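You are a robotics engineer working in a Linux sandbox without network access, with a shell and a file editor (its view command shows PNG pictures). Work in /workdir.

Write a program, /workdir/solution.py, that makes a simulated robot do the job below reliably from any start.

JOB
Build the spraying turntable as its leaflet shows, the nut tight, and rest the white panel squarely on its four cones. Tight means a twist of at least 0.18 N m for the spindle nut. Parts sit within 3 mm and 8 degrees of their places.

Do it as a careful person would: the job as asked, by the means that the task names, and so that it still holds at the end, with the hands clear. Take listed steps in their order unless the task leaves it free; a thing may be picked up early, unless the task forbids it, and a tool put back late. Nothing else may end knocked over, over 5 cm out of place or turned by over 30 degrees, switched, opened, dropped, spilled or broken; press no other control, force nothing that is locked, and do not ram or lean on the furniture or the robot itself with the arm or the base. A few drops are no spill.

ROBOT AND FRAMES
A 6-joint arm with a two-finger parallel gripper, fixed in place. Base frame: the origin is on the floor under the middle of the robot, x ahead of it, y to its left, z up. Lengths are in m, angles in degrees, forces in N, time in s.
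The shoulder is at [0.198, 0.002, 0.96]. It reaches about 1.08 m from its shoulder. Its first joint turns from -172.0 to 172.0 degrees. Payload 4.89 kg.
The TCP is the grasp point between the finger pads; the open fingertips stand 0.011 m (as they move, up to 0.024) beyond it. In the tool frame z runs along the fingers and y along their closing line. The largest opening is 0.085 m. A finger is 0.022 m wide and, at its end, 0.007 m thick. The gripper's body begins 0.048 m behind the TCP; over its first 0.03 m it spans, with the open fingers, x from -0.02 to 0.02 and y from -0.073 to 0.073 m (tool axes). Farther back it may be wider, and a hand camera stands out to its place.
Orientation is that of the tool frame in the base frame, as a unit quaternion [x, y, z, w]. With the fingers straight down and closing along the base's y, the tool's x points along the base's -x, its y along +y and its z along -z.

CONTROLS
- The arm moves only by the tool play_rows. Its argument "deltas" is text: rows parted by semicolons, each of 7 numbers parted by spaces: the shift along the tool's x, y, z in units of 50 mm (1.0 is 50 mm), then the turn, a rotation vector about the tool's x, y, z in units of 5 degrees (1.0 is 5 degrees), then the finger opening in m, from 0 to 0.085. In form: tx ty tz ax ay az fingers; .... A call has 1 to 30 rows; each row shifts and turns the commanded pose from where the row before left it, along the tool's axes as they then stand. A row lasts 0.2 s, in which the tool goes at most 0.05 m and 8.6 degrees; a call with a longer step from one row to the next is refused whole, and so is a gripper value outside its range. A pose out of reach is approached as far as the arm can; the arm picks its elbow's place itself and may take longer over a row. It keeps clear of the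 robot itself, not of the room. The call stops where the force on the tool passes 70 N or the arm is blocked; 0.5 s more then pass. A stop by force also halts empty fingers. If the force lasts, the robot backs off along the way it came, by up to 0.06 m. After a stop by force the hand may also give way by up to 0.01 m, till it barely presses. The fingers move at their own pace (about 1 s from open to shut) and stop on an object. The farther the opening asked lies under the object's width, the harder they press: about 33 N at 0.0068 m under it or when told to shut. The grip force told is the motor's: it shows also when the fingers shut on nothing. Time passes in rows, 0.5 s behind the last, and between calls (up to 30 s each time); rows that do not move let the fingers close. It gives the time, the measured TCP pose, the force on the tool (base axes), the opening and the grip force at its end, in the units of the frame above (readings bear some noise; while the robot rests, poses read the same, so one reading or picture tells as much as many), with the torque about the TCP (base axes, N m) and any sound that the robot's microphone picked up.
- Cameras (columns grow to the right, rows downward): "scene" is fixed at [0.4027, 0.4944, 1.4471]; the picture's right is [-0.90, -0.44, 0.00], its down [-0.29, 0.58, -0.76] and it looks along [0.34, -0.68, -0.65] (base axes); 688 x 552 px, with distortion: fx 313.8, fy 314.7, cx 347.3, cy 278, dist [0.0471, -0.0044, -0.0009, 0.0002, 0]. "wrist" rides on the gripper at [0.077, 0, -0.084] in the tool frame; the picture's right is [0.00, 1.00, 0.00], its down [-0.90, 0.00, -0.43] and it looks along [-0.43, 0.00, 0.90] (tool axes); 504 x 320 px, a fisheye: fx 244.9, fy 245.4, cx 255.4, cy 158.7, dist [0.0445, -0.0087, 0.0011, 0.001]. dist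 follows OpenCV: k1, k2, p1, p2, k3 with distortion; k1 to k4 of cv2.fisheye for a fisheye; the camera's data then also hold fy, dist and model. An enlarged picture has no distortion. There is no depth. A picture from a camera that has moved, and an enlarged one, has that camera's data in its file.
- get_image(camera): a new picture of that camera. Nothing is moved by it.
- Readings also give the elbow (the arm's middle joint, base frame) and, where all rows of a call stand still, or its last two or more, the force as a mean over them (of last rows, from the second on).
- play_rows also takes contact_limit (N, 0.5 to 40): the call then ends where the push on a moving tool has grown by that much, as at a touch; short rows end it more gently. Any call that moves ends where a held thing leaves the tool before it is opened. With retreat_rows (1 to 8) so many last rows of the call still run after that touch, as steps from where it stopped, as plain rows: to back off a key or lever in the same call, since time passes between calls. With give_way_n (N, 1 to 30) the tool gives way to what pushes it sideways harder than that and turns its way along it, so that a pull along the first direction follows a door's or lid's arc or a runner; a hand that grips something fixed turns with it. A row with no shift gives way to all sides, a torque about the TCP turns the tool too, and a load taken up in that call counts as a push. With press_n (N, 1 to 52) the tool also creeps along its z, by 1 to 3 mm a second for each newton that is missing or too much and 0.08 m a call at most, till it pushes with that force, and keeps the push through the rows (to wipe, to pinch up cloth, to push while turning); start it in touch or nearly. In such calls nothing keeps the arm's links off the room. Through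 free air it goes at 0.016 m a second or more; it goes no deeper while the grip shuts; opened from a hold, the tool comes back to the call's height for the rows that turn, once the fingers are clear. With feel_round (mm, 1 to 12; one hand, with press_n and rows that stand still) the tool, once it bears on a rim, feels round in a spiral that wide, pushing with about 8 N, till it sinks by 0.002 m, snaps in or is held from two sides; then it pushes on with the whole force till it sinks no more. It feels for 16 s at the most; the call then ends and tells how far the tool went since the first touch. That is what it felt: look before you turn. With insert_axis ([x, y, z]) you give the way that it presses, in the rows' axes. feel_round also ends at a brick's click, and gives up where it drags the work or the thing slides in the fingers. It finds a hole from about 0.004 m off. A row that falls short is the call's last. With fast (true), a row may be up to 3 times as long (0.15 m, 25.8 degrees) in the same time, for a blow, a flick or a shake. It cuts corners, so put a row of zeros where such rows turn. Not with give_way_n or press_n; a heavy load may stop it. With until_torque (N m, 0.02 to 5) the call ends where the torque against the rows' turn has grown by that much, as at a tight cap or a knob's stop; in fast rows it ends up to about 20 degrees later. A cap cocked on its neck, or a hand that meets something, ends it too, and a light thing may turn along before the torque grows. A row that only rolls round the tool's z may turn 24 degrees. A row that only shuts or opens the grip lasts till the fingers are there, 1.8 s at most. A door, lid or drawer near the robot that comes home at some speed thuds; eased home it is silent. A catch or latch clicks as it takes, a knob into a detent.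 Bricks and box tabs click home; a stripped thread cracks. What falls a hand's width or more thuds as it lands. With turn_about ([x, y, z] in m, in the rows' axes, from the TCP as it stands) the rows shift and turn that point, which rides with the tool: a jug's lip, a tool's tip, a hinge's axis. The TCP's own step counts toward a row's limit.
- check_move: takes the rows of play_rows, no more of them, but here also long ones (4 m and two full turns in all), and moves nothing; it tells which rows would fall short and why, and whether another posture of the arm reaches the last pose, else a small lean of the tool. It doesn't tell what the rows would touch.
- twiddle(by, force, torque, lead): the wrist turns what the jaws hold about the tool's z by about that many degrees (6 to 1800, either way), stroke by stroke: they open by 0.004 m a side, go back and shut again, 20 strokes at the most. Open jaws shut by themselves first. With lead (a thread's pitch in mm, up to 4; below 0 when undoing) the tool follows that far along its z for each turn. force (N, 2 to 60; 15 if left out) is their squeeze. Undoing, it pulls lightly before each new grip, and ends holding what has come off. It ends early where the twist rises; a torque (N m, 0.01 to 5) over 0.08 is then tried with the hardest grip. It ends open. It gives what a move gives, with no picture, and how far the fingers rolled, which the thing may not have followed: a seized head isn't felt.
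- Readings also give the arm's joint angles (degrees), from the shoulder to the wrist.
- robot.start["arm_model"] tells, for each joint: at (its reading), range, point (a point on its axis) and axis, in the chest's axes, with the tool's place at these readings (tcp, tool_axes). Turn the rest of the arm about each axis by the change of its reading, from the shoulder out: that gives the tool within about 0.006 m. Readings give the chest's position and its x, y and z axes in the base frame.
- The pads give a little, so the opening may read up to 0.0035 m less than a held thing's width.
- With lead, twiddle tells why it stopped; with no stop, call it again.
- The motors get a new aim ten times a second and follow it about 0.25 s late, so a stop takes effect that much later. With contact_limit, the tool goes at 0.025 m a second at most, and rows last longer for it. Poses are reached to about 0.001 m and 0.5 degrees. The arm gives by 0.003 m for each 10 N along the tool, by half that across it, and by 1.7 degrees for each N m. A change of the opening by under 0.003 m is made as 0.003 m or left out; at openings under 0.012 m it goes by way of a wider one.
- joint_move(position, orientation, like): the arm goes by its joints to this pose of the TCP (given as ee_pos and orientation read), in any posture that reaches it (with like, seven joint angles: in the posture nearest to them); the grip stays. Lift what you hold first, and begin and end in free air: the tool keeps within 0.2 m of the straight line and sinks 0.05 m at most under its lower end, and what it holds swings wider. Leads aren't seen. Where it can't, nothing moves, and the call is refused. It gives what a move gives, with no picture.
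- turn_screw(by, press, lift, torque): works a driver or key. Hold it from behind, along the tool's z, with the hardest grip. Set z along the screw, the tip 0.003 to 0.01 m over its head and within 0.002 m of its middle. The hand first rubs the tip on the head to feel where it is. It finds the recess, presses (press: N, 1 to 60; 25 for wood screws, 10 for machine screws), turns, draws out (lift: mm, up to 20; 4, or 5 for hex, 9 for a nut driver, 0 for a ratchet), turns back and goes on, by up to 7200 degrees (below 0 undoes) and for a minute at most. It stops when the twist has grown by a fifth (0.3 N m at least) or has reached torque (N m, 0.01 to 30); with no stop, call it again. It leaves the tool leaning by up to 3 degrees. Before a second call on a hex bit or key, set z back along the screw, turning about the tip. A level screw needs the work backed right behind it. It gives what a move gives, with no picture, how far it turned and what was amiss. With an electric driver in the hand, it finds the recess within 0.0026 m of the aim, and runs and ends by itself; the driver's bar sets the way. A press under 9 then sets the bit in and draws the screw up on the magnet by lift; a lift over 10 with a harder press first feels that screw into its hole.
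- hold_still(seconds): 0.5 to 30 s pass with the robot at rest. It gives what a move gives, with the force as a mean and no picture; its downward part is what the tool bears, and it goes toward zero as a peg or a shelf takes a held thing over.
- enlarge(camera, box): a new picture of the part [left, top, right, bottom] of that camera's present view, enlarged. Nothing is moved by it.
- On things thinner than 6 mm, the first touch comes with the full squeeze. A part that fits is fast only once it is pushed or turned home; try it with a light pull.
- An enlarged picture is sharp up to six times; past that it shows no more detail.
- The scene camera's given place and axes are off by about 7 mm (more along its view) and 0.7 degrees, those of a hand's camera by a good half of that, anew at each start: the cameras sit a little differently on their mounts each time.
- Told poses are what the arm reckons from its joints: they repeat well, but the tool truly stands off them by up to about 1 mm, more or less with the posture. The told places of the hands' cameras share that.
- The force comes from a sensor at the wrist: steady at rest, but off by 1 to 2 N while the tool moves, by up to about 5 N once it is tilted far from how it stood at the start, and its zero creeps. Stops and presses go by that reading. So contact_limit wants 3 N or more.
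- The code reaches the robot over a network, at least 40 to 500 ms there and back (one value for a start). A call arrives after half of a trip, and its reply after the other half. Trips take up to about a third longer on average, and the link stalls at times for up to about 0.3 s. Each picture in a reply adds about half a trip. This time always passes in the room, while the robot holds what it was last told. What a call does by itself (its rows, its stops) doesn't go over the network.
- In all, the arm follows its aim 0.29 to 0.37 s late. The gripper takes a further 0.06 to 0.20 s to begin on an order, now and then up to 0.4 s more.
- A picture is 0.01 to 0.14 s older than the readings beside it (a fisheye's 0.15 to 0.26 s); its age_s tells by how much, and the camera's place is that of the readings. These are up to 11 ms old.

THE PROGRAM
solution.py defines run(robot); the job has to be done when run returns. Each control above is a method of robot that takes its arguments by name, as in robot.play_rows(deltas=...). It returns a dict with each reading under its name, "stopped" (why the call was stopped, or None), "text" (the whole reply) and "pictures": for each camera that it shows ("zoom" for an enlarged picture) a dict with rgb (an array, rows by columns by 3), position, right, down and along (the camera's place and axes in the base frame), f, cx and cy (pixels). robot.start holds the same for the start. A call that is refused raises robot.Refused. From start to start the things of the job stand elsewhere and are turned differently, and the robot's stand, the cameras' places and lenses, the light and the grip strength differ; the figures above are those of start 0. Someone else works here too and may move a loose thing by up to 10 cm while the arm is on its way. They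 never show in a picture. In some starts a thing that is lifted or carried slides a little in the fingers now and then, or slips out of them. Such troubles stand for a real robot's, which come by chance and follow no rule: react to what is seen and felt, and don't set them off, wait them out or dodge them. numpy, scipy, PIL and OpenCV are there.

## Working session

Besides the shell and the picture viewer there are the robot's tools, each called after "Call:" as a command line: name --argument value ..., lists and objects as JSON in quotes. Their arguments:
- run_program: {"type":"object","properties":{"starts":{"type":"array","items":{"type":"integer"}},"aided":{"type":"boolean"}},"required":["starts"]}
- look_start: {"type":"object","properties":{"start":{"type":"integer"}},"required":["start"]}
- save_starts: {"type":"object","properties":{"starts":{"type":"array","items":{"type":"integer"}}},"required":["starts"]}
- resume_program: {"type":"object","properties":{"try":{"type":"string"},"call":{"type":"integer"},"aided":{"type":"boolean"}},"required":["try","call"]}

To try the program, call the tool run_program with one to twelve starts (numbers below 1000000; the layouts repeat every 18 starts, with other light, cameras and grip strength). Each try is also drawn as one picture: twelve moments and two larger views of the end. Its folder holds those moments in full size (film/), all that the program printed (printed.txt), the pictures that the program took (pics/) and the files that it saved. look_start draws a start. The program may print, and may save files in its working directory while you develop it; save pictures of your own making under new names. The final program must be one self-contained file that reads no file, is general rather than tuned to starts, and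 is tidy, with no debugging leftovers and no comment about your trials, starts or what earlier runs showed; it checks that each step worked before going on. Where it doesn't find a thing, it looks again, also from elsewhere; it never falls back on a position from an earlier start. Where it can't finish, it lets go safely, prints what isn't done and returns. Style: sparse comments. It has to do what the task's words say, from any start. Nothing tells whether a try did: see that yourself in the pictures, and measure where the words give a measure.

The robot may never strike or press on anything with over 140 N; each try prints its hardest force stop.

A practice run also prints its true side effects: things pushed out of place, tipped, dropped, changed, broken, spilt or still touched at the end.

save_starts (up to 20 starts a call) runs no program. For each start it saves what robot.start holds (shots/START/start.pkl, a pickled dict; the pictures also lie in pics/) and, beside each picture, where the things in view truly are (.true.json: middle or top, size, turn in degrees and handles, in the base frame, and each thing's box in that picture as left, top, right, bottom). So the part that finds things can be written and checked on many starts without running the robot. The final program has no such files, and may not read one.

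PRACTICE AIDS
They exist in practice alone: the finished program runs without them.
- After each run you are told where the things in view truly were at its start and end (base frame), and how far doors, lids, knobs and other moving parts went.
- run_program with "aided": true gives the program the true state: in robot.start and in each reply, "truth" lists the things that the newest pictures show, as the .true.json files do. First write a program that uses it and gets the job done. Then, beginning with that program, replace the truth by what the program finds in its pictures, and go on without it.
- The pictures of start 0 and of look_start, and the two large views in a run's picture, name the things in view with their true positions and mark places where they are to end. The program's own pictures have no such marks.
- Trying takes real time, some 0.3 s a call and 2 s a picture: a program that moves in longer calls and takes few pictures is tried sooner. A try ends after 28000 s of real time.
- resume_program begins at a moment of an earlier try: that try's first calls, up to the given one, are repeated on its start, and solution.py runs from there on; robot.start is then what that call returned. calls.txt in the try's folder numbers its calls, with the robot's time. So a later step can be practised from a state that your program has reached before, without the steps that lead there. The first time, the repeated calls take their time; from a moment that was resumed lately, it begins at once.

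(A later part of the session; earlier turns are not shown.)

```bash
cd /workdir && cat mk.sh && wc -l src/*.py && cat src/a_geom.py src/b_vision.py
```

```text
cd /workdir; cat src/[a-e]_*.py src/z_dev.py $1 > solution.py; python3 -m py_compile solution.py; date
  179 src/a_geom.py
  225 src/b_vision.py
   97 src/c_parts.py
  125 src/d_arm.py
  288 src/e_job.py
   52 src/z_dev.py
  966 total
"""Builds the spraying turntable and rests the panel on its cones.

Parts are found and measured by fitting their known edges to the hand camera's pictures.
"""
import itertools
from collections import namedtuple

import cv2
import numpy as np
from scipy.spatial.transform import Rotation

MM = 0.001
DEG = np.pi / 180
UP = np.array([0.0, 0.0, 1.0])
inv = np.linalg.inv
norm = np.linalg.norm


class Trouble(Exception):
    """A step that cannot be finished."""


# Geometry

def frame(pos=(0, 0, 0), turn=(0, 0, 0)):
    pose = np.eye(4)
    pose[:3, :3] = Rotation.from_rotvec(turn).as_matrix()
    pose[:3, 3] = pos
    return pose


def apply(pose, points):
    return np.asarray(points) @ pose[:3, :3].T + pose[:3, 3]


def shifted(pose, by):
    return frame(by) @ pose


def upright(pos, yaw=0.0):
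    return frame(pos, (0, 0, yaw))


def hand(pos, yaw=0.0, lean=0.0):
    """Fingers down; a lean above 0 raises the camera's side."""
    return upright(pos, yaw) @ frame(turn=(0, np.pi + lean, 0))


def wrap(angle, period=2 * np.pi):
    return (angle + period / 2) % period - period / 2


def heading(pose):
    return np.arctan2(-pose[0, 1], pose[1, 1])


def tilt(pose):
    return np.arccos(np.clip(pose[2, 2], -1, 1))


def apart(a, b):
    return norm(a[:2, 3] - b[:2, 3])


def circle(angles):
    return np.stack([np.cos(angles), np.sin(angles), np.zeros_like(angles)], -1)


def grid(half_x, half_y, step):
    xs, ys = (np.arange(-round(h / step), round(h / step) + 1) * step for h in (half_x, half_y))
    return np.array([(x, y, 0.0) for x in xs for y in ys])


def fingertip(gap):
    """How far the fingertips stand beyond the TCP."""
    return np.sqrt(0.05715 ** 2 - (gap / 2 - 0.0055) ** 2) - 0.0329


def sightlines(points, eye):
    rays = eye - points
    rays /= norm(rays, axis=1, keepdims=True)
    return points[:, None] + rays[:, None] * np.geomspace(0.7 * MM, 0.11, 36)[:, None]


class Turned:
    """Round bodies (x, y, [(radius, height), ...]) and their sharp rims (x, y, radius, height), in mm."""

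    def __init__(self, bodies, rims):
        self.bodies = [(np.array([x, y, 0]) * MM, np.array(line) * MM) for x, y, line in bodies]
        self.radius = max(line[:, 0].max() for _, line in self.bodies)
        self.height = max(line[:, 1].max() for _, line in self.bodies)
        self.step = np.clip(self.radius / 14, 0.9 * MM, 2.5 * MM)
        points, tangents = [], []
        for x, y, radius, height in np.array(rims) * MM:
            count = int(np.clip(2 * np.pi * radius / self.step, 24, 90))
            angles = np.linspace(0, 2 * np.pi, count, endpoint=False)
            points.append(circle(angles) * radius + (x, y, height))
            tangents.append(circle(angles + np.pi / 2))
        self.points, self.tangents = np.vstack(points), np.vstack(tangents)
        self.skin = np.vstack([centre + circle(np.linspace(0, 2 * np.pi, 8 + int(radius / MM))) * radius + UP * height
                               for centre, line in self.bodies for a, b in zip(line, line[1:])
                               for radius, height in np.linspace(a, b, 2 + int(norm(b - a) / (8 * MM)))])

    def holds(self, points):
        inside = np.zeros(points.shape[:-1], bool)
        for centre, line in self.bodies:
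            radius = np.interp(points[..., 2], line[:, 1], line[:, 0], left=0, right=0)
            inside |= np.hypot(points[..., 0] - centre[0], points[..., 1] - centre[1]) < radius - 0.05 * MM
        return inside

    def edges(self, eye):
        points, tangents = [self.points], [self.tangents]
        for centre, line in self.bodies:
            way = eye - centre
            for (r0, z0), (r1, z1) in zip(line, line[1:]):
                if z1 - z0 < 7.5 * MM:
                    continue
                slope = (r0 + (r1 - r0) * (way[2] - z0) / (z1 - z0)) / max(norm(way[:2]), 1e-6)
                if abs(slope) < 0.95:
                    share = np.linspace(0.08, 0.92, int((z1 - z0) / self.step * min(1, norm(way[:2]) / norm(way))))
                    for out in circle(np.arctan2(way[1], way[0]) + np.array([-1, 1]) * np.arccos(slope)):
                        along = out * (r1 - r0) + UP * (z1 - z0)
                        points.append(centre + out * r0 + UP * z0 + share[:, None] * along)
                        tangents.append(np.tile(along / norm(along), (len(share), 1)))
        return np.vstack(points), np.vstack(tangents)


class Slab:
    """A block with eased edges, of which only the outline shows; sizes in mm."""

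    def __init__(self, length, width, height, eased):
        self.half = np.array([length, width, height]) * MM / 2
        self.radius, self.height = norm(self.half[:2]), height * MM
        self.core = self.half - eased * MM
        self.eased = eased * MM
        self.skin = np.vstack([grid(*self.half[:2], 4 * MM) + UP * level for level in (0, self.height)])

    def holds(self, points):
        return np.all(np.abs(points - UP * self.half[2]) < self.core, axis=-1)

    def edges(self, eye):
        eye = eye - UP * self.half[2]
        points, tangents = [], []
        for axis, *signs in itertools.product(range(3), (-1, 1), (-1, 1)):
            along, across = np.eye(3)[axis], [k for k in range(3) if k != axis]
            corner = np.zeros(3)
            corner[across] = signs * self.core[across]
            out = np.cross(along, eye - corner)
            out *= np.sign(out @ np.sign(corner)) / norm(out)
            if np.all(out[across] * signs >= 0):
                steps = np.linspace(-0.92, 0.92, int(self.core[axis] / (1.5 * MM)))[:, None]
                points.append(corner + out * self.eased + steps * along * self.core[axis])
                tangents.append(np.tile(along, (len(steps), 1)))
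        return np.vstack(points) + UP * self.half[2], np.vstack(tangents)


def lathed(line, rims):
    return Turned([(0, 0, line)], [(0, 0, *rim) for rim in rims])


SOCKETS = circle(np.arange(5) * 72 * DEG)[:, :2] * 60
PEGS = np.array([(60, 20), (-60, 20), (60, -20), (-60, -20)])
BASE = Turned([(0, 0, [(85, 0), (85, 13), (82, 16)]), (0, 0, [(4, 16), (4, 90), (3, 92)])]
              + [(x, y, [(15.5, 16), (15.5, 23)]) for x, y in SOCKETS],
              [(0, 0, 85, 13), (0, 0, 82, 16), (0, 0, 3, 92)]
              + [(x, y, radius, 23) for x, y in SOCKETS for radius in (11.2, 15.5)])
SHAPES = {
    'caster': lathed([(10, 0), (11, 1), (11, 18.4), (8.5, 21), (6.4, 21.1), (4.5, 23.5), (1, 25)],
                     [(10, 0), (11, 18.4), (8.5, 21), (6.5, 21)]),
    'bush': lathed([(17, 0), (17, 4), (9, 4.01), (9, 52)], [(17, 0), (17, 4), (9, 52), (4.45, 52)]),
    'platter': Turned([(0, 0, [(90, 0), (90, 8), (18.2, 8.01), (18.2, 25)])]
                      + [(x, y, [(4, 8), (4, 15), (2.9, 18.5)]) for x, y in PEGS],
                      [(0, 0, 90, 0), (0, 0, 90, 8), (0, 0, 18.2, 25), (0, 0, 9.3, 25)]
                      + [(x, y, 2.9, 18.5) for x, y in PEGS]),
    'collar': lathed([(14, 0), (14, 8)], [(14, 0), (14, 8), (4.45, 8)]),
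    'nut': lathed([(9, 0), (9, 4.99), (15, 5), (15, 14)], [(9, 0), (15, 5), (15, 14), (4.3, 14)]),
    'cone': lathed([(11, 0), (11, 22), (2, 50)], [(11, 0), (2, 50)]),
    'panel': Slab(160, 56, 15, 2),
}


# Seeing

class View:
    """A picture of the hand camera. `mount` is the shared correction of the camera's told place."""

    def __init__(self, picture, mount, tool, gap):
        self.lens = {key: picture.get(key) for key in ('f', 'fy', 'cx', 'cy', 'dist')}
        self.told = np.eye(4)
        self.told[:3, :3] = Rotation.from_matrix(
            np.column_stack([picture[key] for key in ('right', 'down', 'along')])).as_matrix()
        self.told[:3, 3] = picture['position']
        self.mount, self.tool, self.gap = mount, tool, gap
        self.rgb = picture['rgb']
        self.size = np.array(self.rgb.shape[1::-1])
        self.tones = cv2.GaussianBlur(np.log(self.rgb.astype(np.float32) + 10), (0, 0), 0.8)
        self.fields = {}

    @property
    def camera(self):
        return self.told @ self.mount

    @property
    def eye(self):
        return self.camera[:3, 3]

    def pixel(self, points):
        return project(self.lens, self.camera, points)

    def rays(self, pixels):
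        lens = self.lens
        flat = (pixels + 0.5 - (lens['cx'], lens['cy'])) / (lens['f'], lens['fy'] or lens['f'])
        if lens['dist'] is not None:
            flat = cv2.fisheye.undistortPoints(flat[None], np.eye(3), np.asarray(lens['dist'], float))[0]
        return np.column_stack([flat, np.ones(len(flat))]) @ self.camera[:3, :3].T

    def grain(self, point):
        """The size of a pixel at that point."""
        return (point - self.eye) @ self.camera[:3, 2] / self.lens['f']

    def shows(self, points, margin=3):
        pixels = self.pixel(points)
        to_tool = inv(self.tool)
        x, y, z = np.moveaxis(sightlines(apply(to_tool, points), apply(to_tool, self.eye)), -1, 0)
        behind = fingertip(self.gap) + MM - z
        beside = np.abs(y) - self.gap / 2
        fingers = (behind > 0) & (np.abs(x) < 12 * MM + 0.1 * behind) & (beside > 0) & (beside < 10 * MM + behind / 2)
        return np.all((pixels > margin) & (pixels < self.size - margin), axis=1) & ~fingers.any(axis=1)

    def sample(self, image, pixels):
        flat = pixels.reshape(-1, pixels.shape[-2], 2).astype(np.float32)
        values = cv2.remap(image, flat, None, cv2.INTER_LINEAR, borderMode=cv2.BORDER_REPLICATE)
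        return values.reshape(*pixels.shape[:-1], -1)

    def field(self, blur):
        blur = round(max(blur, 0.5), 1)
        if blur not in self.fields:
            self.fields[blur] = cv2.GaussianBlur(edge_field(self.tones, 0.04), (0, 0), blur)
        return self.fields[blur]


def edge_field(tones, faint):
    """Edge strength (0 to 1) times the cosine and sine of twice the edge normal's angle."""
    gx, gy = (cv2.Sobel(tones, cv2.CV_32F, *order) / 8 for order in ((1, 0), (0, 1)))
    field = np.dstack([(gx * gx - gy * gy).sum(2), 2 * (gx * gy).sum(2)])
    return field / ((gx * gx + gy * gy).sum(2, keepdims=True) + faint ** 2)


def project(lens, camera, points):
    local = (np.asarray(points) - camera[:3, 3]) @ camera[:3, :3]
    if lens['dist'] is None:
        flat = local[..., :2] / np.maximum(local[..., 2:], 1e-3)
    else:
        off = norm(local[..., :2], axis=-1, keepdims=True) + 1e-9
        angle = np.arctan2(off, local[..., 2:])
        flat = local[..., :2] / off * angle * np.polyval([*lens['dist'][::-1], 1], angle ** 2)
    return flat * (lens['f'], lens['fy'] or lens['f']) + (lens['cx'] - 0.5, lens['cy'] - 0.5)


def outline(shape, pose, view, covers=(), whole=False):
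    """The shape's edge points that face the camera, and their normals in the picture."""
    eye = apply(inv(pose), view.eye)
    points, tangents = shape.edges(eye)
    seen = ~shape.holds(sightlines(points, eye)).any(axis=1)
    for cover, place in covers:
        to_cover = inv(place)
        seen &= ~cover.holds(sightlines(apply(to_cover @ pose, points), apply(to_cover, view.eye))).any(axis=1)
    if not whole:
        seen &= view.shows(apply(pose, points))
    points, tangents = points[seen], tangents[seen]
    along = view.pixel(apply(pose, points + tangents * 1e-4)) - view.pixel(apply(pose, points))
    return points, along[:, ::-1] * (1, -1) / (norm(along, axis=1, keepdims=True) + 1e-12)


def rate(shape, pose, view, shifts, step, covers=(), most=90):
    """How well the picture's edges follow the shape's, for each shift of its pose."""
    points, normals = outline(shape, pose, view, covers, whole=True)
    if len(points) < 8:
        return np.zeros(len(shifts))
    some = np.linspace(0, len(points) - 1, min(most, len(points))).astype(int)
    (nx, ny), points = normals[some].T, apply(pose, points[some])
    pixels = view.pixel(points + shifts[:, None])
    field = view.sample(view.field(0.4 * step / view.grain(pose[:3, 3])), pixels)
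    within = np.all((pixels > 1) & (pixels < view.size - 2), axis=-1)
    return (within * (field[..., 0] * (nx * nx - ny * ny) + field[..., 1] * 2 * nx * ny)).mean(axis=1)


def seek(shape, poses, view, shifts, step, covers=(), count=1, most=90):
    """The likeliest of the poses, each at its best shift."""
    rated = []
    for pose in poses:
        scores = rate(shape, pose, view, shifts, step, covers, most)
        rated.append((scores.max(), shifted(pose, shifts[scores.argmax()])))
    return [pose for _, pose in sorted(rated, key=lambda entry: -entry[0])[:count]]


class Trace:
    """The picture's edges that lie within `reach` of the shape's."""

    def __init__(self, shape, pose, view, reach, covers=()):
        self.view, self.grain = view, view.grain(apply(pose, UP * shape.height / 2))
        self.points, self.normals = outline(shape, pose, view, covers)
        self.pixels = view.pixel(apply(pose, self.points))
        self.weights = np.zeros(len(self.points))
        if not len(self.points):
            return
        span = max(2.0, reach / self.grain)
        steps = np.arange(-round(2 * span) - 2, round(2 * span) + 3) / 2
        lines = self.pixels[:, None] + self.normals[:, None] * steps[:, None]
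        aside = (self.normals[:, ::-1] * (1, -1))[:, None]
        tones = np.mean([view.sample(view.tones, lines + aside * k) for k in (-2, -1, 0, 1, 2)], axis=0)
        slopes = norm(tones[:, 2:] - tones[:, :-2], axis=2)
        before, peak, after = slopes[:, :-2], slopes[:, 1:-1], slopes[:, 2:]
        steps = steps[2:-2]
        peaks = peak * (peak >= before) * (peak >= after)
        best = np.arange(len(peak)), np.argmax(peaks * np.exp(-(steps / span) ** 2), axis=1)
        bend = np.minimum(before[best] - 2 * peak[best] + after[best], -1e-9)
        offsets = steps[best[1]] + np.clip((before[best] - after[best]) / bend / 4, -0.5, 0.5)
        self.pixels = self.pixels + self.normals * offsets[:, None]
        self.weights = peaks[best] ** 2 / (peaks[best] ** 2 + 0.03 ** 2)

    def misses(self, pose):
        return ((self.view.pixel(apply(pose, self.points)) - self.pixels) * self.normals).sum(axis=1) * self.grain


def solve(misses, weights, values, spread, outlier):
    """Robust least squares; `spread` says how far each value is expected to stray from zero."""
    free = np.flatnonzero(spread)
    values = values.copy()
    for _ in range(4):
        now = misses(values)
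        slopes = np.column_stack([(misses(values + 1e-6 * np.eye(len(values))[k]) - now) / 1e-6 for k in free])
        trust = weights / (1 + (now / outlier) ** 2) / (0.5 * MM) ** 2
        prior = 1 / spread[free] ** 2
        values[free] -= np.linalg.solve(slopes.T @ (slopes * trust[:, None]) + np.diag(prior),
                                        slopes.T @ (trust * now) + prior * values[free])
    return values


def fit(shape, guess, views, shift, turn=(0, 0, 0), reach=2 * MM, covers=(), axes=np.eye(3)):
    """Refines a pose, with the expected errors `shift` (mm) and `turn` (degrees) along `axes`.

    Returns the pose and the share of the shape's edges that the pictures bear out.
    """
    pivot = np.eye(4)
    pivot[:3, :3], pivot[:3, 3] = axes, apply(guess, UP * shape.height / 2)
    rest = inv(pivot) @ guess
    spread = np.r_[np.multiply(shift, MM), np.multiply(turn, DEG)]
    values = np.zeros(6)

    def posed(change):
        return pivot @ frame(change[:3], change[3:]) @ rest

    def misses(change):
        pose = posed(change)
        return np.concatenate([trace.misses(pose) for trace in traces])

    for span in np.geomspace(reach, 0.4 * MM, 4):
        traces = [Trace(shape, posed(values), view, span, covers) for view in views]
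        weights = np.concatenate([trace.weights for trace in traces])
        if len(weights) < 20:
            return guess, 0.0
        values = solve(misses, weights, values, spread, max(span, traces[0].grain) / 3)
    slack = np.concatenate([np.full(len(trace.points), max(0.25 * MM, trace.grain)) for trace in traces])
    return posed(values), float(np.mean(weights * np.exp(-(misses(values) / slack) ** 2)))


def blue_disc(view):
    """The rough middle of the base's foot, from the bluest round patch and its size, or None."""
    blueness = view.tones[..., 2] - view.tones[..., 0]
    found = []
    for level in np.arange(1.0, -0.3, -0.06):
        mask = cv2.morphologyEx((blueness > level).astype(np.uint8), cv2.MORPH_OPEN, np.ones((3, 3)))
        for patch in cv2.findContours(mask, cv2.RETR_EXTERNAL, cv2.CHAIN_APPROX_NONE)[0]:
            rays = view.rays(patch[:, 0].astype(float))
            if len(patch) < 60 or rays[:, 2].max() > -0.2:
                continue
            rim = (rays[:, :2] / -rays[:, 2:]).astype(np.float32)
            middle, radius = cv2.minEnclosingCircle(rim)
            drop = BASE.radius / np.sqrt(cv2.contourArea(cv2.convexHull(rim)) / np.pi + 1e-9)
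            if cv2.contourArea(rim) > 0.8 * np.pi * radius ** 2 and drop < 0.7:
                found.append(view.eye + drop * np.array([*middle, -1]) - UP * 12 * MM)
    same = [place for place in found if norm(place - found[0]) < 0.05]
    return np.median(same, axis=0) if same else None


def calibrate(sightings, mount):
    """Corrects `mount` from views of the base, each with its own fitted pose; returns the base's pose."""
    traces = [Trace(BASE, pose, view, 0.6 * MM) for view, pose in sightings]
    first, old = sightings[0][1], mount.copy()

    def misses(values):
        mount[:] = old @ frame(values[:3], values[3:6])
        pose = first @ frame(values[6:9], values[9:])
        return np.concatenate([trace.misses(pose) for trace in traces])

    spread = np.r_[np.full(3, 8 * MM), np.full(3, DEG), np.full(3, 20 * MM), np.full(3, 3 * DEG)]
    values = np.zeros(12)
    for outlier in (10 * MM, MM, 0.3 * MM):
        values = solve(misses, np.concatenate([trace.weights for trace in traces]), values, spread, outlier)
    if np.median(np.abs(misses(values))) > 0.5 * MM:
        mount[:] = old
        return None
    return first @ frame(values[6:9], values[9:])
```

```bash
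cd /workdir && cat src/c_parts.py src/d_arm.py
```

```text
# Telling the parts

class Thing:
    """A part, or with kind None something unrecognised that the hand must keep off."""

    def __init__(self, kind, pose, match=0.0):
        self.kind, self.pose, self.match = kind, pose, match
        self.shape = SHAPES[kind or 'caster']

    @property
    def middle(self):
        return apply(self.pose, UP * self.shape.height / 2)

    @property
    def skin(self):
        return apply(self.pose, self.shape.skin)

    def touches(self, other):
        """Whether the two would overlap, and so cannot both be real."""
        return any(a.shape.holds(apply(inv(a.pose), b.middle + grid(6 * MM, 6 * MM, 6 * MM))).any()
                   or norm((a.middle - b.middle)[:2]) < 18 * MM for a, b in ((self, other), (other, self)))


def colour_suits(kind, pose, view, wood):
    """`wood` is the board's yellowness, which stands in for a white balance."""
    shape = SHAPES[kind]
    points, _ = outline(shape, pose, view, whole=True)
    hull = cv2.convexHull(view.pixel(apply(pose, points)).astype(np.float32))[:, 0]
    middle = (hull.min(axis=0) + hull.max(axis=0)) / 2
    _, green, blue = np.median(view.sample(view.tones, middle + (hull - middle) * 0.7), axis=0)
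    yellow = green - blue - wood
    if kind in ('cone', 'nut'):
        return yellow > 0.12 or (kind == 'nut' and green > np.log(250))
    if kind == 'panel':
        out = circle(np.arange(4) * 90 * DEG)[:, None]
        sides = (out + np.cross(UP, out) * np.linspace(-0.7, 0.7, 5)[:, None] + UP) * shape.half
        beside = view.sample(view.tones, view.pixel(apply(pose, sides + out * 14 * MM)))[..., 2]
        return yellow < -0.05 and blue > np.median(beside, axis=1).max() + 0.05
    return yellow < 0.2


def busy_spots(view, level):
    """Places at that height where edges of many directions meet, as they do on any small part."""
    field = edge_field(cv2.GaussianBlur(view.tones, (0, 0), 1), 0.07)
    ahead = view.rays(view.size[None] / 2)[0]
    blur = 7 * MM / view.grain(view.eye + ahead * (level - view.eye[2]) / ahead[2])
    busy = cv2.GaussianBlur(norm(field, axis=2), (0, 0), blur) - norm(cv2.GaussianBlur(field, (0, 0), blur), axis=2)
    peaks = (busy > 0.12) & (busy == cv2.dilate(busy, np.ones((int(4 * blur) | 1,) * 2)))
    pixels = np.argwhere(peaks)[:, ::-1].astype(float)
    if not len(pixels):
        return []
    rays = view.rays(pixels)
    spots = view.eye + rays * (level - view.eye[2]) / rays[:, 2:]
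    return [spot for spot in spots if view.shows(spot + grid(15 * MM, 15 * MM, 15 * MM)).all()]


def on_ray(shape, view, spot, floor, turn=(0, 0, 0)):
    """The shape resting on the floor in that attitude, with its middle on the camera's ray to the spot."""
    pose = frame(turn=turn) @ frame(-UP * shape.height / 2)
    level = floor - apply(pose, shape.skin)[:, 2].min()
    return shifted(pose, view.eye + (spot - view.eye) * (level - view.eye[2]) / (spot[2] - view.eye[2]))


def standing_part(view, spot, floor, wood):
    """The small part that stands at the spot, if any."""
    best = Thing(None, upright([*spot[:2], floor]), 0.45)
    for kind in ('caster', 'bush', 'collar', 'nut', 'cone'):
        shape = SHAPES[kind]
        guess, = seek(shape, [on_ray(shape, view, spot, floor)], view, grid(0.016, 0.016, 1.2 * MM), 1.2 * MM)
        if colour_suits(kind, guess, view, wood):
            best = max(best, Thing(kind, *fit(shape, guess, [view], (2, 2, 1))), key=lambda thing: thing.match)
    return best


def flat_parts(kind, view, places, wood):
    """Candidates for the platter or the panel among the places."""
    shape, middle = SHAPES[kind], places.mean(axis=0)
    yaws = np.arange(0, 180, 6) * DEG if kind == 'panel' else [0.0]
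    scores = np.array([rate(shape, upright(middle, yaw), view, places - middle, 5 * MM, most=60) for yaw in yaws])
    found = []
    for _ in range(4):
        turn, place = np.unravel_index(scores.argmax(), scores.shape)
        scores[:, norm(places - places[place], axis=1) < 0.04] = -1
        pose, match = fit(shape, upright(places[place], yaws[turn]), [view], (4, 4, 2), (0, 0, 4), 5 * MM)
        if match > 0.35 and colour_suits(kind, pose, view, wood):
            found.append(Thing(kind, pose, match))
    return found


def distinct(things):
    kept = []
    for thing in sorted(things, key=lambda thing: (thing.kind not in ('platter', 'panel'), -thing.match)):
        if not any(thing.touches(other) for other in kept):
            kept.append(thing)
    return kept


# Moving

def hand_boxes(gap):
    """The hand as boxes (middles and half sizes) in the tool frame."""
    side, tip = gap / 2 / MM, fingertip(gap) / MM
    spans = [((-22, 22), (-side - 32, side + 32), (-80, -48)),
             ((-42, 42), (-45, 45), (-240, -80)),
             ((40, 100), (-22, 22), (-125, -68)),
             ((-70, -40), (-25, 25), (-130, -75))]
    for sign in (-1, 1):
        for width, thick, low, high in ((11, 8, 0, 18), (11, 15, 18, 38), (18, 30, 38, 72)):
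            spans.append(((-width, width), sorted((sign * side, sign * (side + thick))), (tip - high, tip - low)))
    spans = np.array(spans) * MM
    return spans.mean(axis=2), np.ptp(spans, axis=2) / 2


def hand_corners(gap):
    middles, halves = hand_boxes(gap)
    return (middles[:, None] + halves[:, None] * list(itertools.product((-1, 1), repeat=3))).reshape(-1, 3)


def clearance(tool, gap, points):
    middles, halves = hand_boxes(gap)
    local = apply(inv(tool), points[norm(points - tool[:3, 3], axis=1) < 0.25])
    return norm(np.maximum(np.abs(local[:, None] - middles) - halves, 0), axis=2).min(initial=1.0)


class Arm:
    """Rows add to the commanded pose, so that is tracked here as `aim`."""

    OPEN = 0.085
    REACH = 0.903
    WRIST = 0.242

    def __init__(self, robot):
        self.robot, self.state = robot, robot.start
        self.aim, self.gap = self.pose, self.OPEN
        self.mount = np.eye(4)
        self.fisheye = View(robot.start['pictures']['wrist'], self.mount, self.pose, self.gap)
        self.shoulder = np.add(robot.start['chest position'], robot.start['arm_model']['point'][0])

    @property
    def pose(self):
        return frame(self.state['ee_pos'], Rotation.from_quat(self.state['orientation']).as_rotvec())

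    @property
    def opening(self):
        return self.state['finger_gap']

    def overreach(self, pose):
        return norm(apply(pose, -UP * self.WRIST) - self.shoulder) - self.REACH

    def within_reach(self, pose):
        """The pose, drawn level towards the robot as far as needed."""
        for _ in range(4):
            inward = (self.shoulder - pose[:3, 3]) * (1, 1, 0)
            pose = shifted(pose, inward / norm(inward) * max(0.0, self.overreach(pose)))
        return pose

    @staticmethod
    def steps(start, end, pace, eased):
        yaws = heading(start), heading(end)
        leans = [Rotation.from_matrix((upright((0, 0, 0), -yaw) @ pose)[:3, :3]) for yaw, pose in zip(yaws, (start, end))]
        lean = (leans[1] * leans[0].inv()).as_rotvec()
        length = max(norm(end[:3, 3] - start[:3, 3]) / pace, (abs(yaws[1] - yaws[0]) + norm(lean)) / (8 * DEG))
        count = max(1, int(np.ceil(length * (1.5 if eased else 1))))
        for share in np.arange(1, count + 1) / count:
            if eased:
                share = share * share * (3 - 2 * share)
            pos = start[:3, 3] + share * (end[:3, 3] - start[:3, 3])
            turn = Rotation.from_rotvec(lean * share) * leans[0]
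            yield upright(pos, yaws[0] + share * (yaws[1] - yaws[0])) @ frame(turn=turn.as_rotvec())

    def move(self, *goals, gap=None, pace=0.045, **options):
        """Goes through the poses in straight lines; False if it was stopped on the way."""
        self.gap = self.gap if gap is None else gap
        path = [self.aim]
        for goal in goals:
            path += self.steps(path[-1], goal, pace, eased=not options)
        for first in range(0, len(path) - 1, 30):
            leg = path[first:first + 31]
            rows = []
            for step in (inv(a) @ b for a, b in zip(leg, leg[1:])):
                turn = Rotation.from_matrix(step[:3, :3]).as_rotvec(degrees=True)
                rows.append(' '.join(f'{value:.5f}' for value in (*step[:3, 3] / 0.05, *turn / 5, self.gap)))
            self.state = self.robot.play_rows(deltas='; '.join(rows), **options)
            self.aim = leg[-1]
            if self.state['stopped'] or norm(self.pose[:3, 3] - self.aim[:3, 3]) > 12 * MM:
                self.halted(leg)
                return False
        return True

    def halted(self, leg):
        """After a stop the commanded pose lies on the rows' line, as far along as the tool got."""
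        line = [pose for a, b in zip(leg, leg[1:]) for pose in self.steps(a, b, 0.1 * MM, eased=False)]
        self.aim = min(line, key=lambda pose: norm(pose[:3, 3] - self.state['ee_pos']))
        if norm(self.aim[:3, 3] - self.state['ee_pos']) > 3 * MM:
            self.aim = self.pose

    def grip(self, gap):
        self.move(self.aim, gap=gap)

    def rest(self, seconds=0.5):
        self.state = self.robot.hold_still(seconds=seconds)

    def look(self):
        self.rest()
        return View(self.robot.get_image(camera='wrist')['pictures']['wrist'], self.mount, self.pose, self.opening)

    def zoom(self, points):
        """An enlarged picture that holds the points."""
        camera = self.pose @ inv(self.fisheye.tool) @ self.fisheye.camera
        size = self.fisheye.size
        pixels = np.clip(project(self.fisheye.lens, camera, points), 0, size)
        middle = (pixels.min(axis=0) + pixels.max(axis=0)) / 2
        half = np.maximum(np.ptp(pixels, axis=0) / 2, 20)
        box = np.r_[np.maximum(middle - half, 0), np.minimum(middle + half, size)]
        reply = self.robot.enlarge(camera='wrist', box=[int(round(edge)) for edge in box])
        return View(reply['pictures']['zoom'], self.mount, self.pose, self.opening)

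    def close_up(self, shape, pose, margin):
        ring = circle(np.arange(12) * 30 * DEG) * (shape.radius + margin)
        return self.zoom(apply(pose, np.vstack([ring - UP * margin / 2, ring + UP * (shape.height + margin / 2)])))
```

```bash
cd /workdir && cat src/e_job.py src/z_dev.py off.py mont.py
```

```text
# The job

# count; width in the fingers; heights over the part's foot of the grip and of the fingertips; way into its seat (mm)
Spec = namedtuple('Spec', 'count width grip tips way')
KIT = {
    'caster': Spec(5, 22, 14, 8.8, 7),
    'bush': Spec(1, 18, 36, 20, 76),
    'platter': Spec(1, 36.4, 18, 10.5, 51),
    'collar': Spec(1, 28, 5, 1.5, 24),
    'nut': Spec(1, 30, 10, 4, 16),
    'cone': Spec(4, 22, 14, 4, 11),
    'panel': Spec(1, 56, 9, 2, 0),
}
SEATS = {'caster': 16, 'bush': 16, 'platter': 41, 'collar': 68, 'nut': 76, 'cone': 49, 'panel': 99}
BOARD = np.array([(-0.175, -0.425), (0.155, 0.425)])
BOARD_THICKNESS = 9 * MM
TRAVEL = 0.118


class Lost(Exception):
    """The part is not where it was taken to be."""


class Job:
    def __init__(self, robot):
        self.robot, self.arm = robot, Arm(robot)
        self.base = self.wood = None
        self.loose, self.built = [], []
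        self.kind = self.hold = None

    @property
    def floor(self):
        return self.base[2, 3]

    def on_board(self, points, margin=0.0):
        flat = apply(inv(self.base), points)[..., :2]
        return np.all((flat > BOARD[0] + margin) & (flat < BOARD[1] - margin), axis=-1)

    def placed(self, kind):
        return [thing for thing in self.built if thing.kind == kind]

    # Getting the bearings

    def find_base(self):
        arm = self.arm
        high = max(arm.aim[2, 3], arm.shoulder[2] + 0.2)
        arm.move(hand([*arm.aim[:2, 3], high]))
        for bearing in np.array([0, -35, 35, -70, 70]) * DEG:
            arm.move(hand([*(arm.shoulder + 0.5 * circle(bearing))[:2], high], bearing))
            rough = blue_disc(arm.look())
            if rough is None:
                continue
            arm.move(arm.within_reach(hand(rough + UP * 0.22)))
            rough = blue_disc(arm.look())
            if rough is not None and self.calibrate(rough):
                return
            arm.move(hand([*arm.aim[:2, 3], high]))
        raise Trouble('the turntable base was not found')

    def calibrate(self, rough):
        """Views from several sides give both the base's pose and the camera's true place on the hand."""
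        arm, sightings = self.arm, []
        guesses = [upright(rough, yaw * DEG) for yaw in range(-36, 36, 3)]
        for offset, yaw, lean in (((0, 0, 160), 0, 0), ((50, 0, 150), 0, 20), ((0, 20, 150), 80, 0),
                                  ((-90, 0, 140), 0, -25), ((0, -20, 150), -80, 0), ((0, 70, 150), 0, 0)):
            arm.move(arm.within_reach(hand(rough + np.multiply(offset, MM), yaw * DEG, lean * DEG)))
            arm.rest()
            view = arm.zoom(rough + UP * 0.016 + circle(np.arange(12) * 30 * DEG) * 0.097)
            pose, = seek(BASE, guesses, view, grid(0.02, 0.02, 1.5 * MM), 2 * MM)
            for reach in (3 * MM, 1.5 * MM):
                pose, match = fit(BASE, pose, [view], (5, 5, 5), (0.5, 0.5, 3), reach)
            note('base view', pose, match)
            if match > 0.5:
                sightings.append((view, pose))
                guesses = [sightings[0][1]]
        pose = calibrate(sightings, arm.mount) if len(sightings) >= 5 else None
        if pose is None:
            return False
        self.base = upright(pose[:3, 3], wrap(heading(pose), 72 * DEG))
        view = sightings[0][0]
        around = view.pixel(apply(self.base, circle(np.arange(60) * 6 * DEG) * 0.093 + UP * 0.013))
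        _, green, blue = np.median(view.sample(view.tones, around), axis=0)
        self.wood = green - blue
        note('BASE', self.base, arm.mount, self.wood)
        return True

    def small_parts(self, view):
        things = []
        for spot in busy_spots(view, self.floor + 12 * MM):
            ahead, aside, _ = apply(inv(self.base), spot)
            if -0.24 < ahead < 0.165 and abs(aside) < 0.52 and np.hypot(ahead, aside) > 0.098:
                level = self.floor - BOARD_THICKNESS * (not self.on_board(spot, -5 * MM))
                things.append(standing_part(view, spot, level, self.wood))
        return things

    def survey(self, nudge=0.0):
        arm, things, flat = self.arm, [], {'platter': [], 'panel': []}
        self.rise()
        here = apply(inv(self.base), arm.aim[:3, 3])[1]
        for aside in np.array([-0.32, 0.0, 0.32]) * (-1 if here > 0 else 1):
            arm.move(arm.within_reach(hand(apply(self.base, (-0.07 + nudge, 0.9 * aside + nudge, 0.33)))))
            view = arm.look()
            places = apply(self.base, grid(0.17, 0.17, 5 * MM) + (-0.02, aside, 0))
            places = places[norm(places - self.base[:3, 3], axis=1) > 0.1]
            for kind, found in flat.items():
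                if not self.placed(kind):
                    found += flat_parts(kind, view, places, self.wood)
            for tile in itertools.product((-0.135, 0.07), (aside - 0.08, aside + 0.08), (0.02,)):
                things += self.small_parts(arm.zoom(apply(self.base, tile + grid(0.13, 0.11, 0.01))))
        self.loose = distinct(things + [max(found, key=lambda thing: thing.match) for found in flat.values() if found])
        note('survey', *self.loose)

    # Keeping clear

    def obstacles(self, without=None):
        leaflets = grid(0.12, 0.5, 0.015) @ [(0.4, 0, 1), (0, 1, 0), (0, 0, 0)] + (0.22, 0, 0.12)
        things = [thing.skin for thing in self.loose + self.built if thing is not without]
        return np.vstack([apply(self.base, leaflets), apply(self.base, BASE.skin), *things])

    def lowest(self, tool):
        points = apply(tool, hand_corners(self.arm.gap))
        if self.hold is not None:
            points = np.vstack([points, Thing(self.kind, tool @ self.hold).skin])
        return points[:, 2].min()

    def lifted(self, tool, height=TRAVEL):
        return shifted(tool, UP * (self.floor + height - self.lowest(tool)))

    def go(self, *goals, **options):
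        done = self.arm.move(*goals, **options)
        if self.hold is not None and self.arm.opening < (KIT[self.kind].width - 6) * MM:
            note('LOST', self.arm.state['text'])
            self.kind = self.hold = None
            raise Lost
        return done

    def rise(self):
        if self.lowest(self.arm.aim) < self.floor + TRAVEL - MM:
            self.go(self.lifted(self.arm.aim))

    def travel(self, tool, height=TRAVEL, gap=None):
        """Goes over everything on the board to `height` above the pose."""
        self.rise()
        way = [self.lifted(tool)] + [self.lifted(tool, height)] * (height != TRAVEL)
        if not self.go(*way, gap=gap):
            raise Trouble('the arm was stopped on its way')
        self.arm.rest()

    # Picking up

    def grasps(self, thing):
        spec = KIT[thing.kind]
        yaws = np.arange(-90, 91, 15) * DEG
        if thing.kind == 'panel':
            yaws = [yaw for yaw in wrap(heading(thing.pose) + np.array([0, np.pi])) if abs(yaw) < 115 * DEG]
        for yaw, lean in itertools.product(yaws, np.arange(0, -36, -5) * DEG):
            depth = (spec.grip - (spec.tips if lean == 0 else 2) - 11 * abs(np.sin(lean))) / np.cos(lean) * MM
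            tool = hand(apply(thing.pose, UP * spec.grip * MM), yaw, lean)
            yield tool @ frame(UP * (depth - fingertip(spec.width * MM))), 0.2 * abs(lean) + 0.002 * abs(yaw)

    def best_grasp(self, thing):
        gap = (KIT[thing.kind].width + 14) * MM
        points = self.obstacles(without=thing)
        rated = [(min(clearance(tool, gap, points), 12 * MM) - cost, tool) for tool, cost in self.grasps(thing)
                 if self.arm.overreach(self.lifted(tool)) < 0 and clearance(tool, gap, points) > 1.5 * MM]
        if not rated:
            raise Trouble(f'the {thing.kind} cannot be reached')
        return max(rated, key=lambda entry: entry[0])[1]

    def measure(self, thing, margin):
        shape, view = thing.shape, self.arm.close_up(thing.shape, thing.pose, margin)
        yaws = {'platter': np.arange(-90, 90, 2), 'panel': np.arange(-8, 9, 2)}.get(thing.kind, [0])
        step = shape.radius / 50 + 0.6 * MM
        guess, = seek(shape, [thing.pose @ upright((0, 0, 0), yaw * DEG) for yaw in yaws], view,
                      grid(0.8 * margin, 0.8 * margin, step), step, most=300 if len(yaws) > 1 else 90)
        pose, match = fit(shape, guess, [view], (2, 2, 0.4), (0, 0, 2 * (len(yaws) > 1)))
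        note('measure', thing.kind, pose, match, (pose - thing.pose)[:3, 3], seen=(view, shape, pose))
        if match < 0.45 or not colour_suits(thing.kind, pose, view, self.wood):
            raise Lost
        thing.pose = pose

    def pick(self, thing):
        arm, spec = self.arm, KIT[thing.kind]
        self.travel(self.best_grasp(thing), gap=(spec.width + 14) * MM)
        self.measure(thing, 15 * MM)
        tool = self.best_grasp(thing)
        self.travel(tool, 0.06)
        self.measure(thing, 6 * MM)
        tool = shifted(tool, self.nearest_grasp(thing, tool)[:3, 3] - tool[:3, 3])
        if not self.go(self.lifted(tool, 0.055), tool, contact_limit=5):
            note('pick stopped', arm.state['text'])
            raise Lost
        arm.grip((spec.width - 9) * MM)
        note('gripped', arm.opening, arm.state['grip_force'], arm.state['force'], arm.pose, (arm.pose - tool)[:3, 3])
        if abs(arm.opening / MM - spec.width + 1) > 3:
            arm.grip((spec.width + 14) * MM)
            raise Lost
        self.loose.remove(thing)
        self.kind, self.hold = thing.kind, inv(arm.pose) @ thing.pose
        self.check_hold((1, 1, 0.2), (0, 0.3, 0))

    def nearest_grasp(self, thing, tool):
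        return min((grasp for grasp, _ in self.grasps(thing)), key=lambda grasp: norm(grasp - tool))

    def check_hold(self, shift=(2, 0.3, 2), turn=(0.3, 5, 0.3)):
        arm, shape = self.arm, SHAPES[self.kind]
        guess = arm.pose @ self.hold
        view = arm.close_up(shape, guess, 6 * MM)
        pose, match = fit(shape, guess, [view], shift, turn, axes=arm.pose[:3, :3])
        note('hold', inv(arm.pose) @ pose @ inv(self.hold), self.hold, match, arm.opening, seen=(view, shape, pose))
        if shift[0] == 1:
            self.hold = inv(arm.pose) @ pose

    # Putting in place

    def seat(self, kind):
        if kind in ('cone', 'panel'):
            platter = self.placed('platter')[0].pose
            pegs = sorted(PEGS, key=lambda peg: -apply(platter, [*peg * MM, 0])[0]) if kind == 'cone' else [(0, 0)]
            seats = [platter @ frame(np.multiply([*peg, SEATS[kind] - SEATS['platter']], MM)) for peg in pegs]
        else:
            spots = SOCKETS if kind == 'caster' else [(0, 0)]
            seats = [self.base @ upright(np.multiply([*spot, SEATS[kind]], MM), np.pi / 2) for spot in spots]
        return next(seat for seat in seats if all(apart(seat, thing.pose) > 0.015 for thing in self.placed(kind)))

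    def tool_for(self, seat):
        """The tool pose that puts the held part on the seat with the most room for the fingers."""
        turns = (0, 180) if self.kind in ('platter', 'panel') else range(0, 360, 10)
        tools = [seat @ upright((0, 0, 0), turn * DEG) @ inv(self.hold) for turn in turns]
        points = self.obstacles()
        points = points[points[:, 2] > seat[2, 3] + KIT[self.kind].tips * MM]
        gap = (KIT[self.kind].width + 10) * MM
        return max(tools, key=lambda tool: min(clearance(tool, gap, points), 10 * MM) - 0.002 * abs(heading(tool))
                   - (abs(heading(tool)) > 115 * DEG) - (self.arm.overreach(self.lifted(tool)) > 0))

    def off_seat(self, seat):
        return (self.arm.pose @ self.hold - seat)[:3, 3]

    def install(self, kind):
        arm, spec = self.arm, KIT[kind]
        seat = self.seat(kind)
        tool = self.tool_for(seat)
        self.travel(tool, (SEATS[kind] + spec.way + 20) * MM)
        self.check_hold()
        self.go(shifted(tool, UP * (spec.way + 2) * MM), contact_limit=5)
        note('near', heading(tool) / DEG, self.off_seat(seat), arm.state['force'])
        tool = shifted(tool, -self.off_seat(seat) * (1, 1, 0))
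        self.go(shifted(tool, UP * (spec.way + 6) * MM), shifted(tool, -UP * 2 * MM), contact_limit=5)
        note('down', self.off_seat(seat), arm.state['force'], arm.state['ft_torque'], sounds(arm))
        if kind == 'nut':
            for _ in range(3):
                arm.state = self.robot.twiddle(by=1800, torque=0.25, lead=1.25)
                note('twiddle', self.off_seat(seat), arm.state['text'])
                if 'twist' in arm.state['text']:
                    break
            arm.aim = arm.pose
        elif kind != 'panel':
            self.go(*[arm.aim] * 8, press_n=18)
            arm.aim = arm.pose
            note('pressed', self.off_seat(seat), arm.state['force'], arm.state['ft_torque'], sounds(arm))
        self.kind = self.hold = None
        arm.grip((spec.width + 10) * MM)
        self.go(self.lifted(arm.aim, (SEATS[kind] + 10) * MM + SHAPES[kind].height))
        arm.rest()
        view = arm.close_up(SHAPES[kind], seat, 8 * MM)
        covers = [(thing.shape, thing.pose) for thing in self.built] + [(BASE, self.base)] * (kind == 'caster')
        pose, match = fit(SHAPES[kind], seat, [view], (2, 2, 2), (0, 0, 2 * (kind in ('platter', 'panel'))), 3 * MM, covers)
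        note('placed', kind, (pose - seat)[:3, 3], match, seen=(view, SHAPES[kind], pose))
        self.built.append(Thing(kind, upright(seat[:3, 3], heading(pose))))

    def build(self):
        self.find_base()
        self.survey()
        for kind, spec in KIT.items():
            while len(self.placed(kind)) < spec.count:
                thing = min((thing for thing in self.loose if thing.kind == kind), key=lambda thing: apart(thing.pose, self.base))
                try:
                    self.pick(thing)
                    self.install(kind)
                except Lost:
                    self.survey()
        self.rise()


def run(robot):
    Job(robot).build()


# ---- development only
import pickle, traceback, os, time
LOG, MARKS, DEV = [], [], {}
def fmt(x):
    if isinstance(x, Thing):
        return '\n    %s %s %.2f' % (x.kind, fmt(x.pose), x.match)
    if isinstance(x, np.ndarray) and x.shape == (4, 4):
        return '[%.1f %.1f %.1f | ' % tuple(x[:3, 3] * 1000) + '%.1f %.1f %.1f]' % tuple(Rotation.from_matrix(x[:3, :3]).as_rotvec(degrees=True))
    if isinstance(x, np.ndarray) and x.shape == (3,):
        return '(%.2f %.2f %.2f)' % tuple(x * 1000)
    if isinstance(x, (float, np.floating)):
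        return '%.4g' % x
    return str(x)
def note(*a, seen=None):
    arm = DEV.get('arm')
    tag = ''
    if seen is not None:
        view, shape, pose = seen
        im = cv2.convertScaleAbs(view.rgb[:, :, ::-1], alpha=min(2.5, 130 / view.rgb.mean()))
        for u, v in view.pixel(apply(pose, outline(shape, pose, view)[0])):
            cv2.circle(im, (int(u * 16), int(v * 16)), 12, (0, 0, 255), -1, cv2.LINE_AA, 4)
        MARKS.append(0); tag = '#%d' % len(MARKS)
        cv2.putText(im, tag + ' ' + str(a[0]), (5, 20), 0, 0.7, (255, 255, 0), 2)
        cv2.imwrite('m%03d.jpg' % len(MARKS), im)
        tag += ' v%d' % getattr(view, 'index', -1)
    print('%6.1f' % (arm.state['clock'] if arm else 0), *[fmt(x) for x in a], tag, flush=True)
def sounds(arm):
    return [l for l in arm.state['text'].split('\n') if not l.startswith(('clock', 'ee_pos', 'orientation', 'force', 'mean force', 'ft_torque', 'finger_gap', 'grip_force', 'joint', 'elbow', 'chest'))]
_vinit = View.__init__
def _logged(self, picture, mount, tool, gap):
    _vinit(self, picture, mount, tool, gap)
    self.index = len(LOG)
    p = {k: v for k, v in picture.items() if k != 'rgb'}
    p['jpg'] = cv2.imencode('.jpg', picture['rgb'], [cv2.IMWRITE_JPEG_QUALITY, 97, cv2.IMWRITE_JPEG_SAMPLING_FACTOR, cv2.IMWRITE_JPEG_SAMPLING_FACTOR_444])[1]
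    LOG.append(('', p, tool, gap, None))
View.__init__ = _logged
_jinit = Job.__init__
def _job(self, robot):
    _jinit(self, robot); DEV['arm'] = self.arm; DEV['job'] = self
Job.__init__ = _job
_run = run
def run(robot):
    t0 = time.process_time()
    try:
        _run(robot)
    except BaseException:
        traceback.print_exc()
    job = DEV['job']
    pickle.dump(dict(log=LOG, mount=job.arm.mount, base=job.base, wood=job.wood), open('log.pkl', 'wb'))
    print('\n' * 60 + ' ' * 2500 + 'cpu %.0f' % (time.process_time() - t0), 'built', len(job.built))
import pickle, glob, sys, time
from mont import mont
import numpy as np
np.set_printoptions(suppress=True, precision=2, linewidth=200)
for f in sorted(glob.glob('/workdir/src/[abcd]_*.py')): exec(open(f).read())
def load(run):
    d=pickle.load(open(glob.glob(f'/workdir/runs/{run:03d}_*/log.pkl')[0],'rb'))
    d['views']=[(tag,View(p,d['mount'],tool,gap),extra) for tag,p,tool,gap,extra in d['log']]
    return d
def draw(view,items=(),gain=None,covers=()):
    g=gain or min(2.5,140/view.rgb.mean())
    im=cv2.convertScaleAbs(view.rgb[:,:,::-1],alpha=g)
    for shape,pose in items:
        P,_=outline(shape,pose,view,covers)
        for u,v in view.pixel(apply(pose,P)): cv2.circle(im,(int(u*16),int(v*16)),8,(0,0,255),-1,cv2.LINE_AA,4)
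    return im
import sys, cv2, numpy as np
def mont(files, out, cols=3, w=None):
    ims=[cv2.imread(f) if isinstance(f,str) else f for f in files]
    if w: ims=[cv2.resize(i,(w,int(i.shape[0]*w/i.shape[1])),interpolation=cv2.INTER_AREA if i.shape[1]>w else cv2.INTER_CUBIC) for i in ims]
    H=max(i.shape[0] for i in ims); W=max(i.shape[1] for i in ims)
    rows=(len(ims)+cols-1)//cols
    M=np.zeros((rows*H,cols*W,3),np.uint8)
    for k,i in enumerate(ims):
        M[k//cols*H:k//cols*H+i.shape[0],k%cols*W:k%cols*W+i.shape[1]]=i
    cv2.imwrite(out,M)
if __name__=='__main__':
    mont(sys.argv[4:],sys.argv[1],int(sys.argv[2]),int(sys.argv[3]) or None)
```

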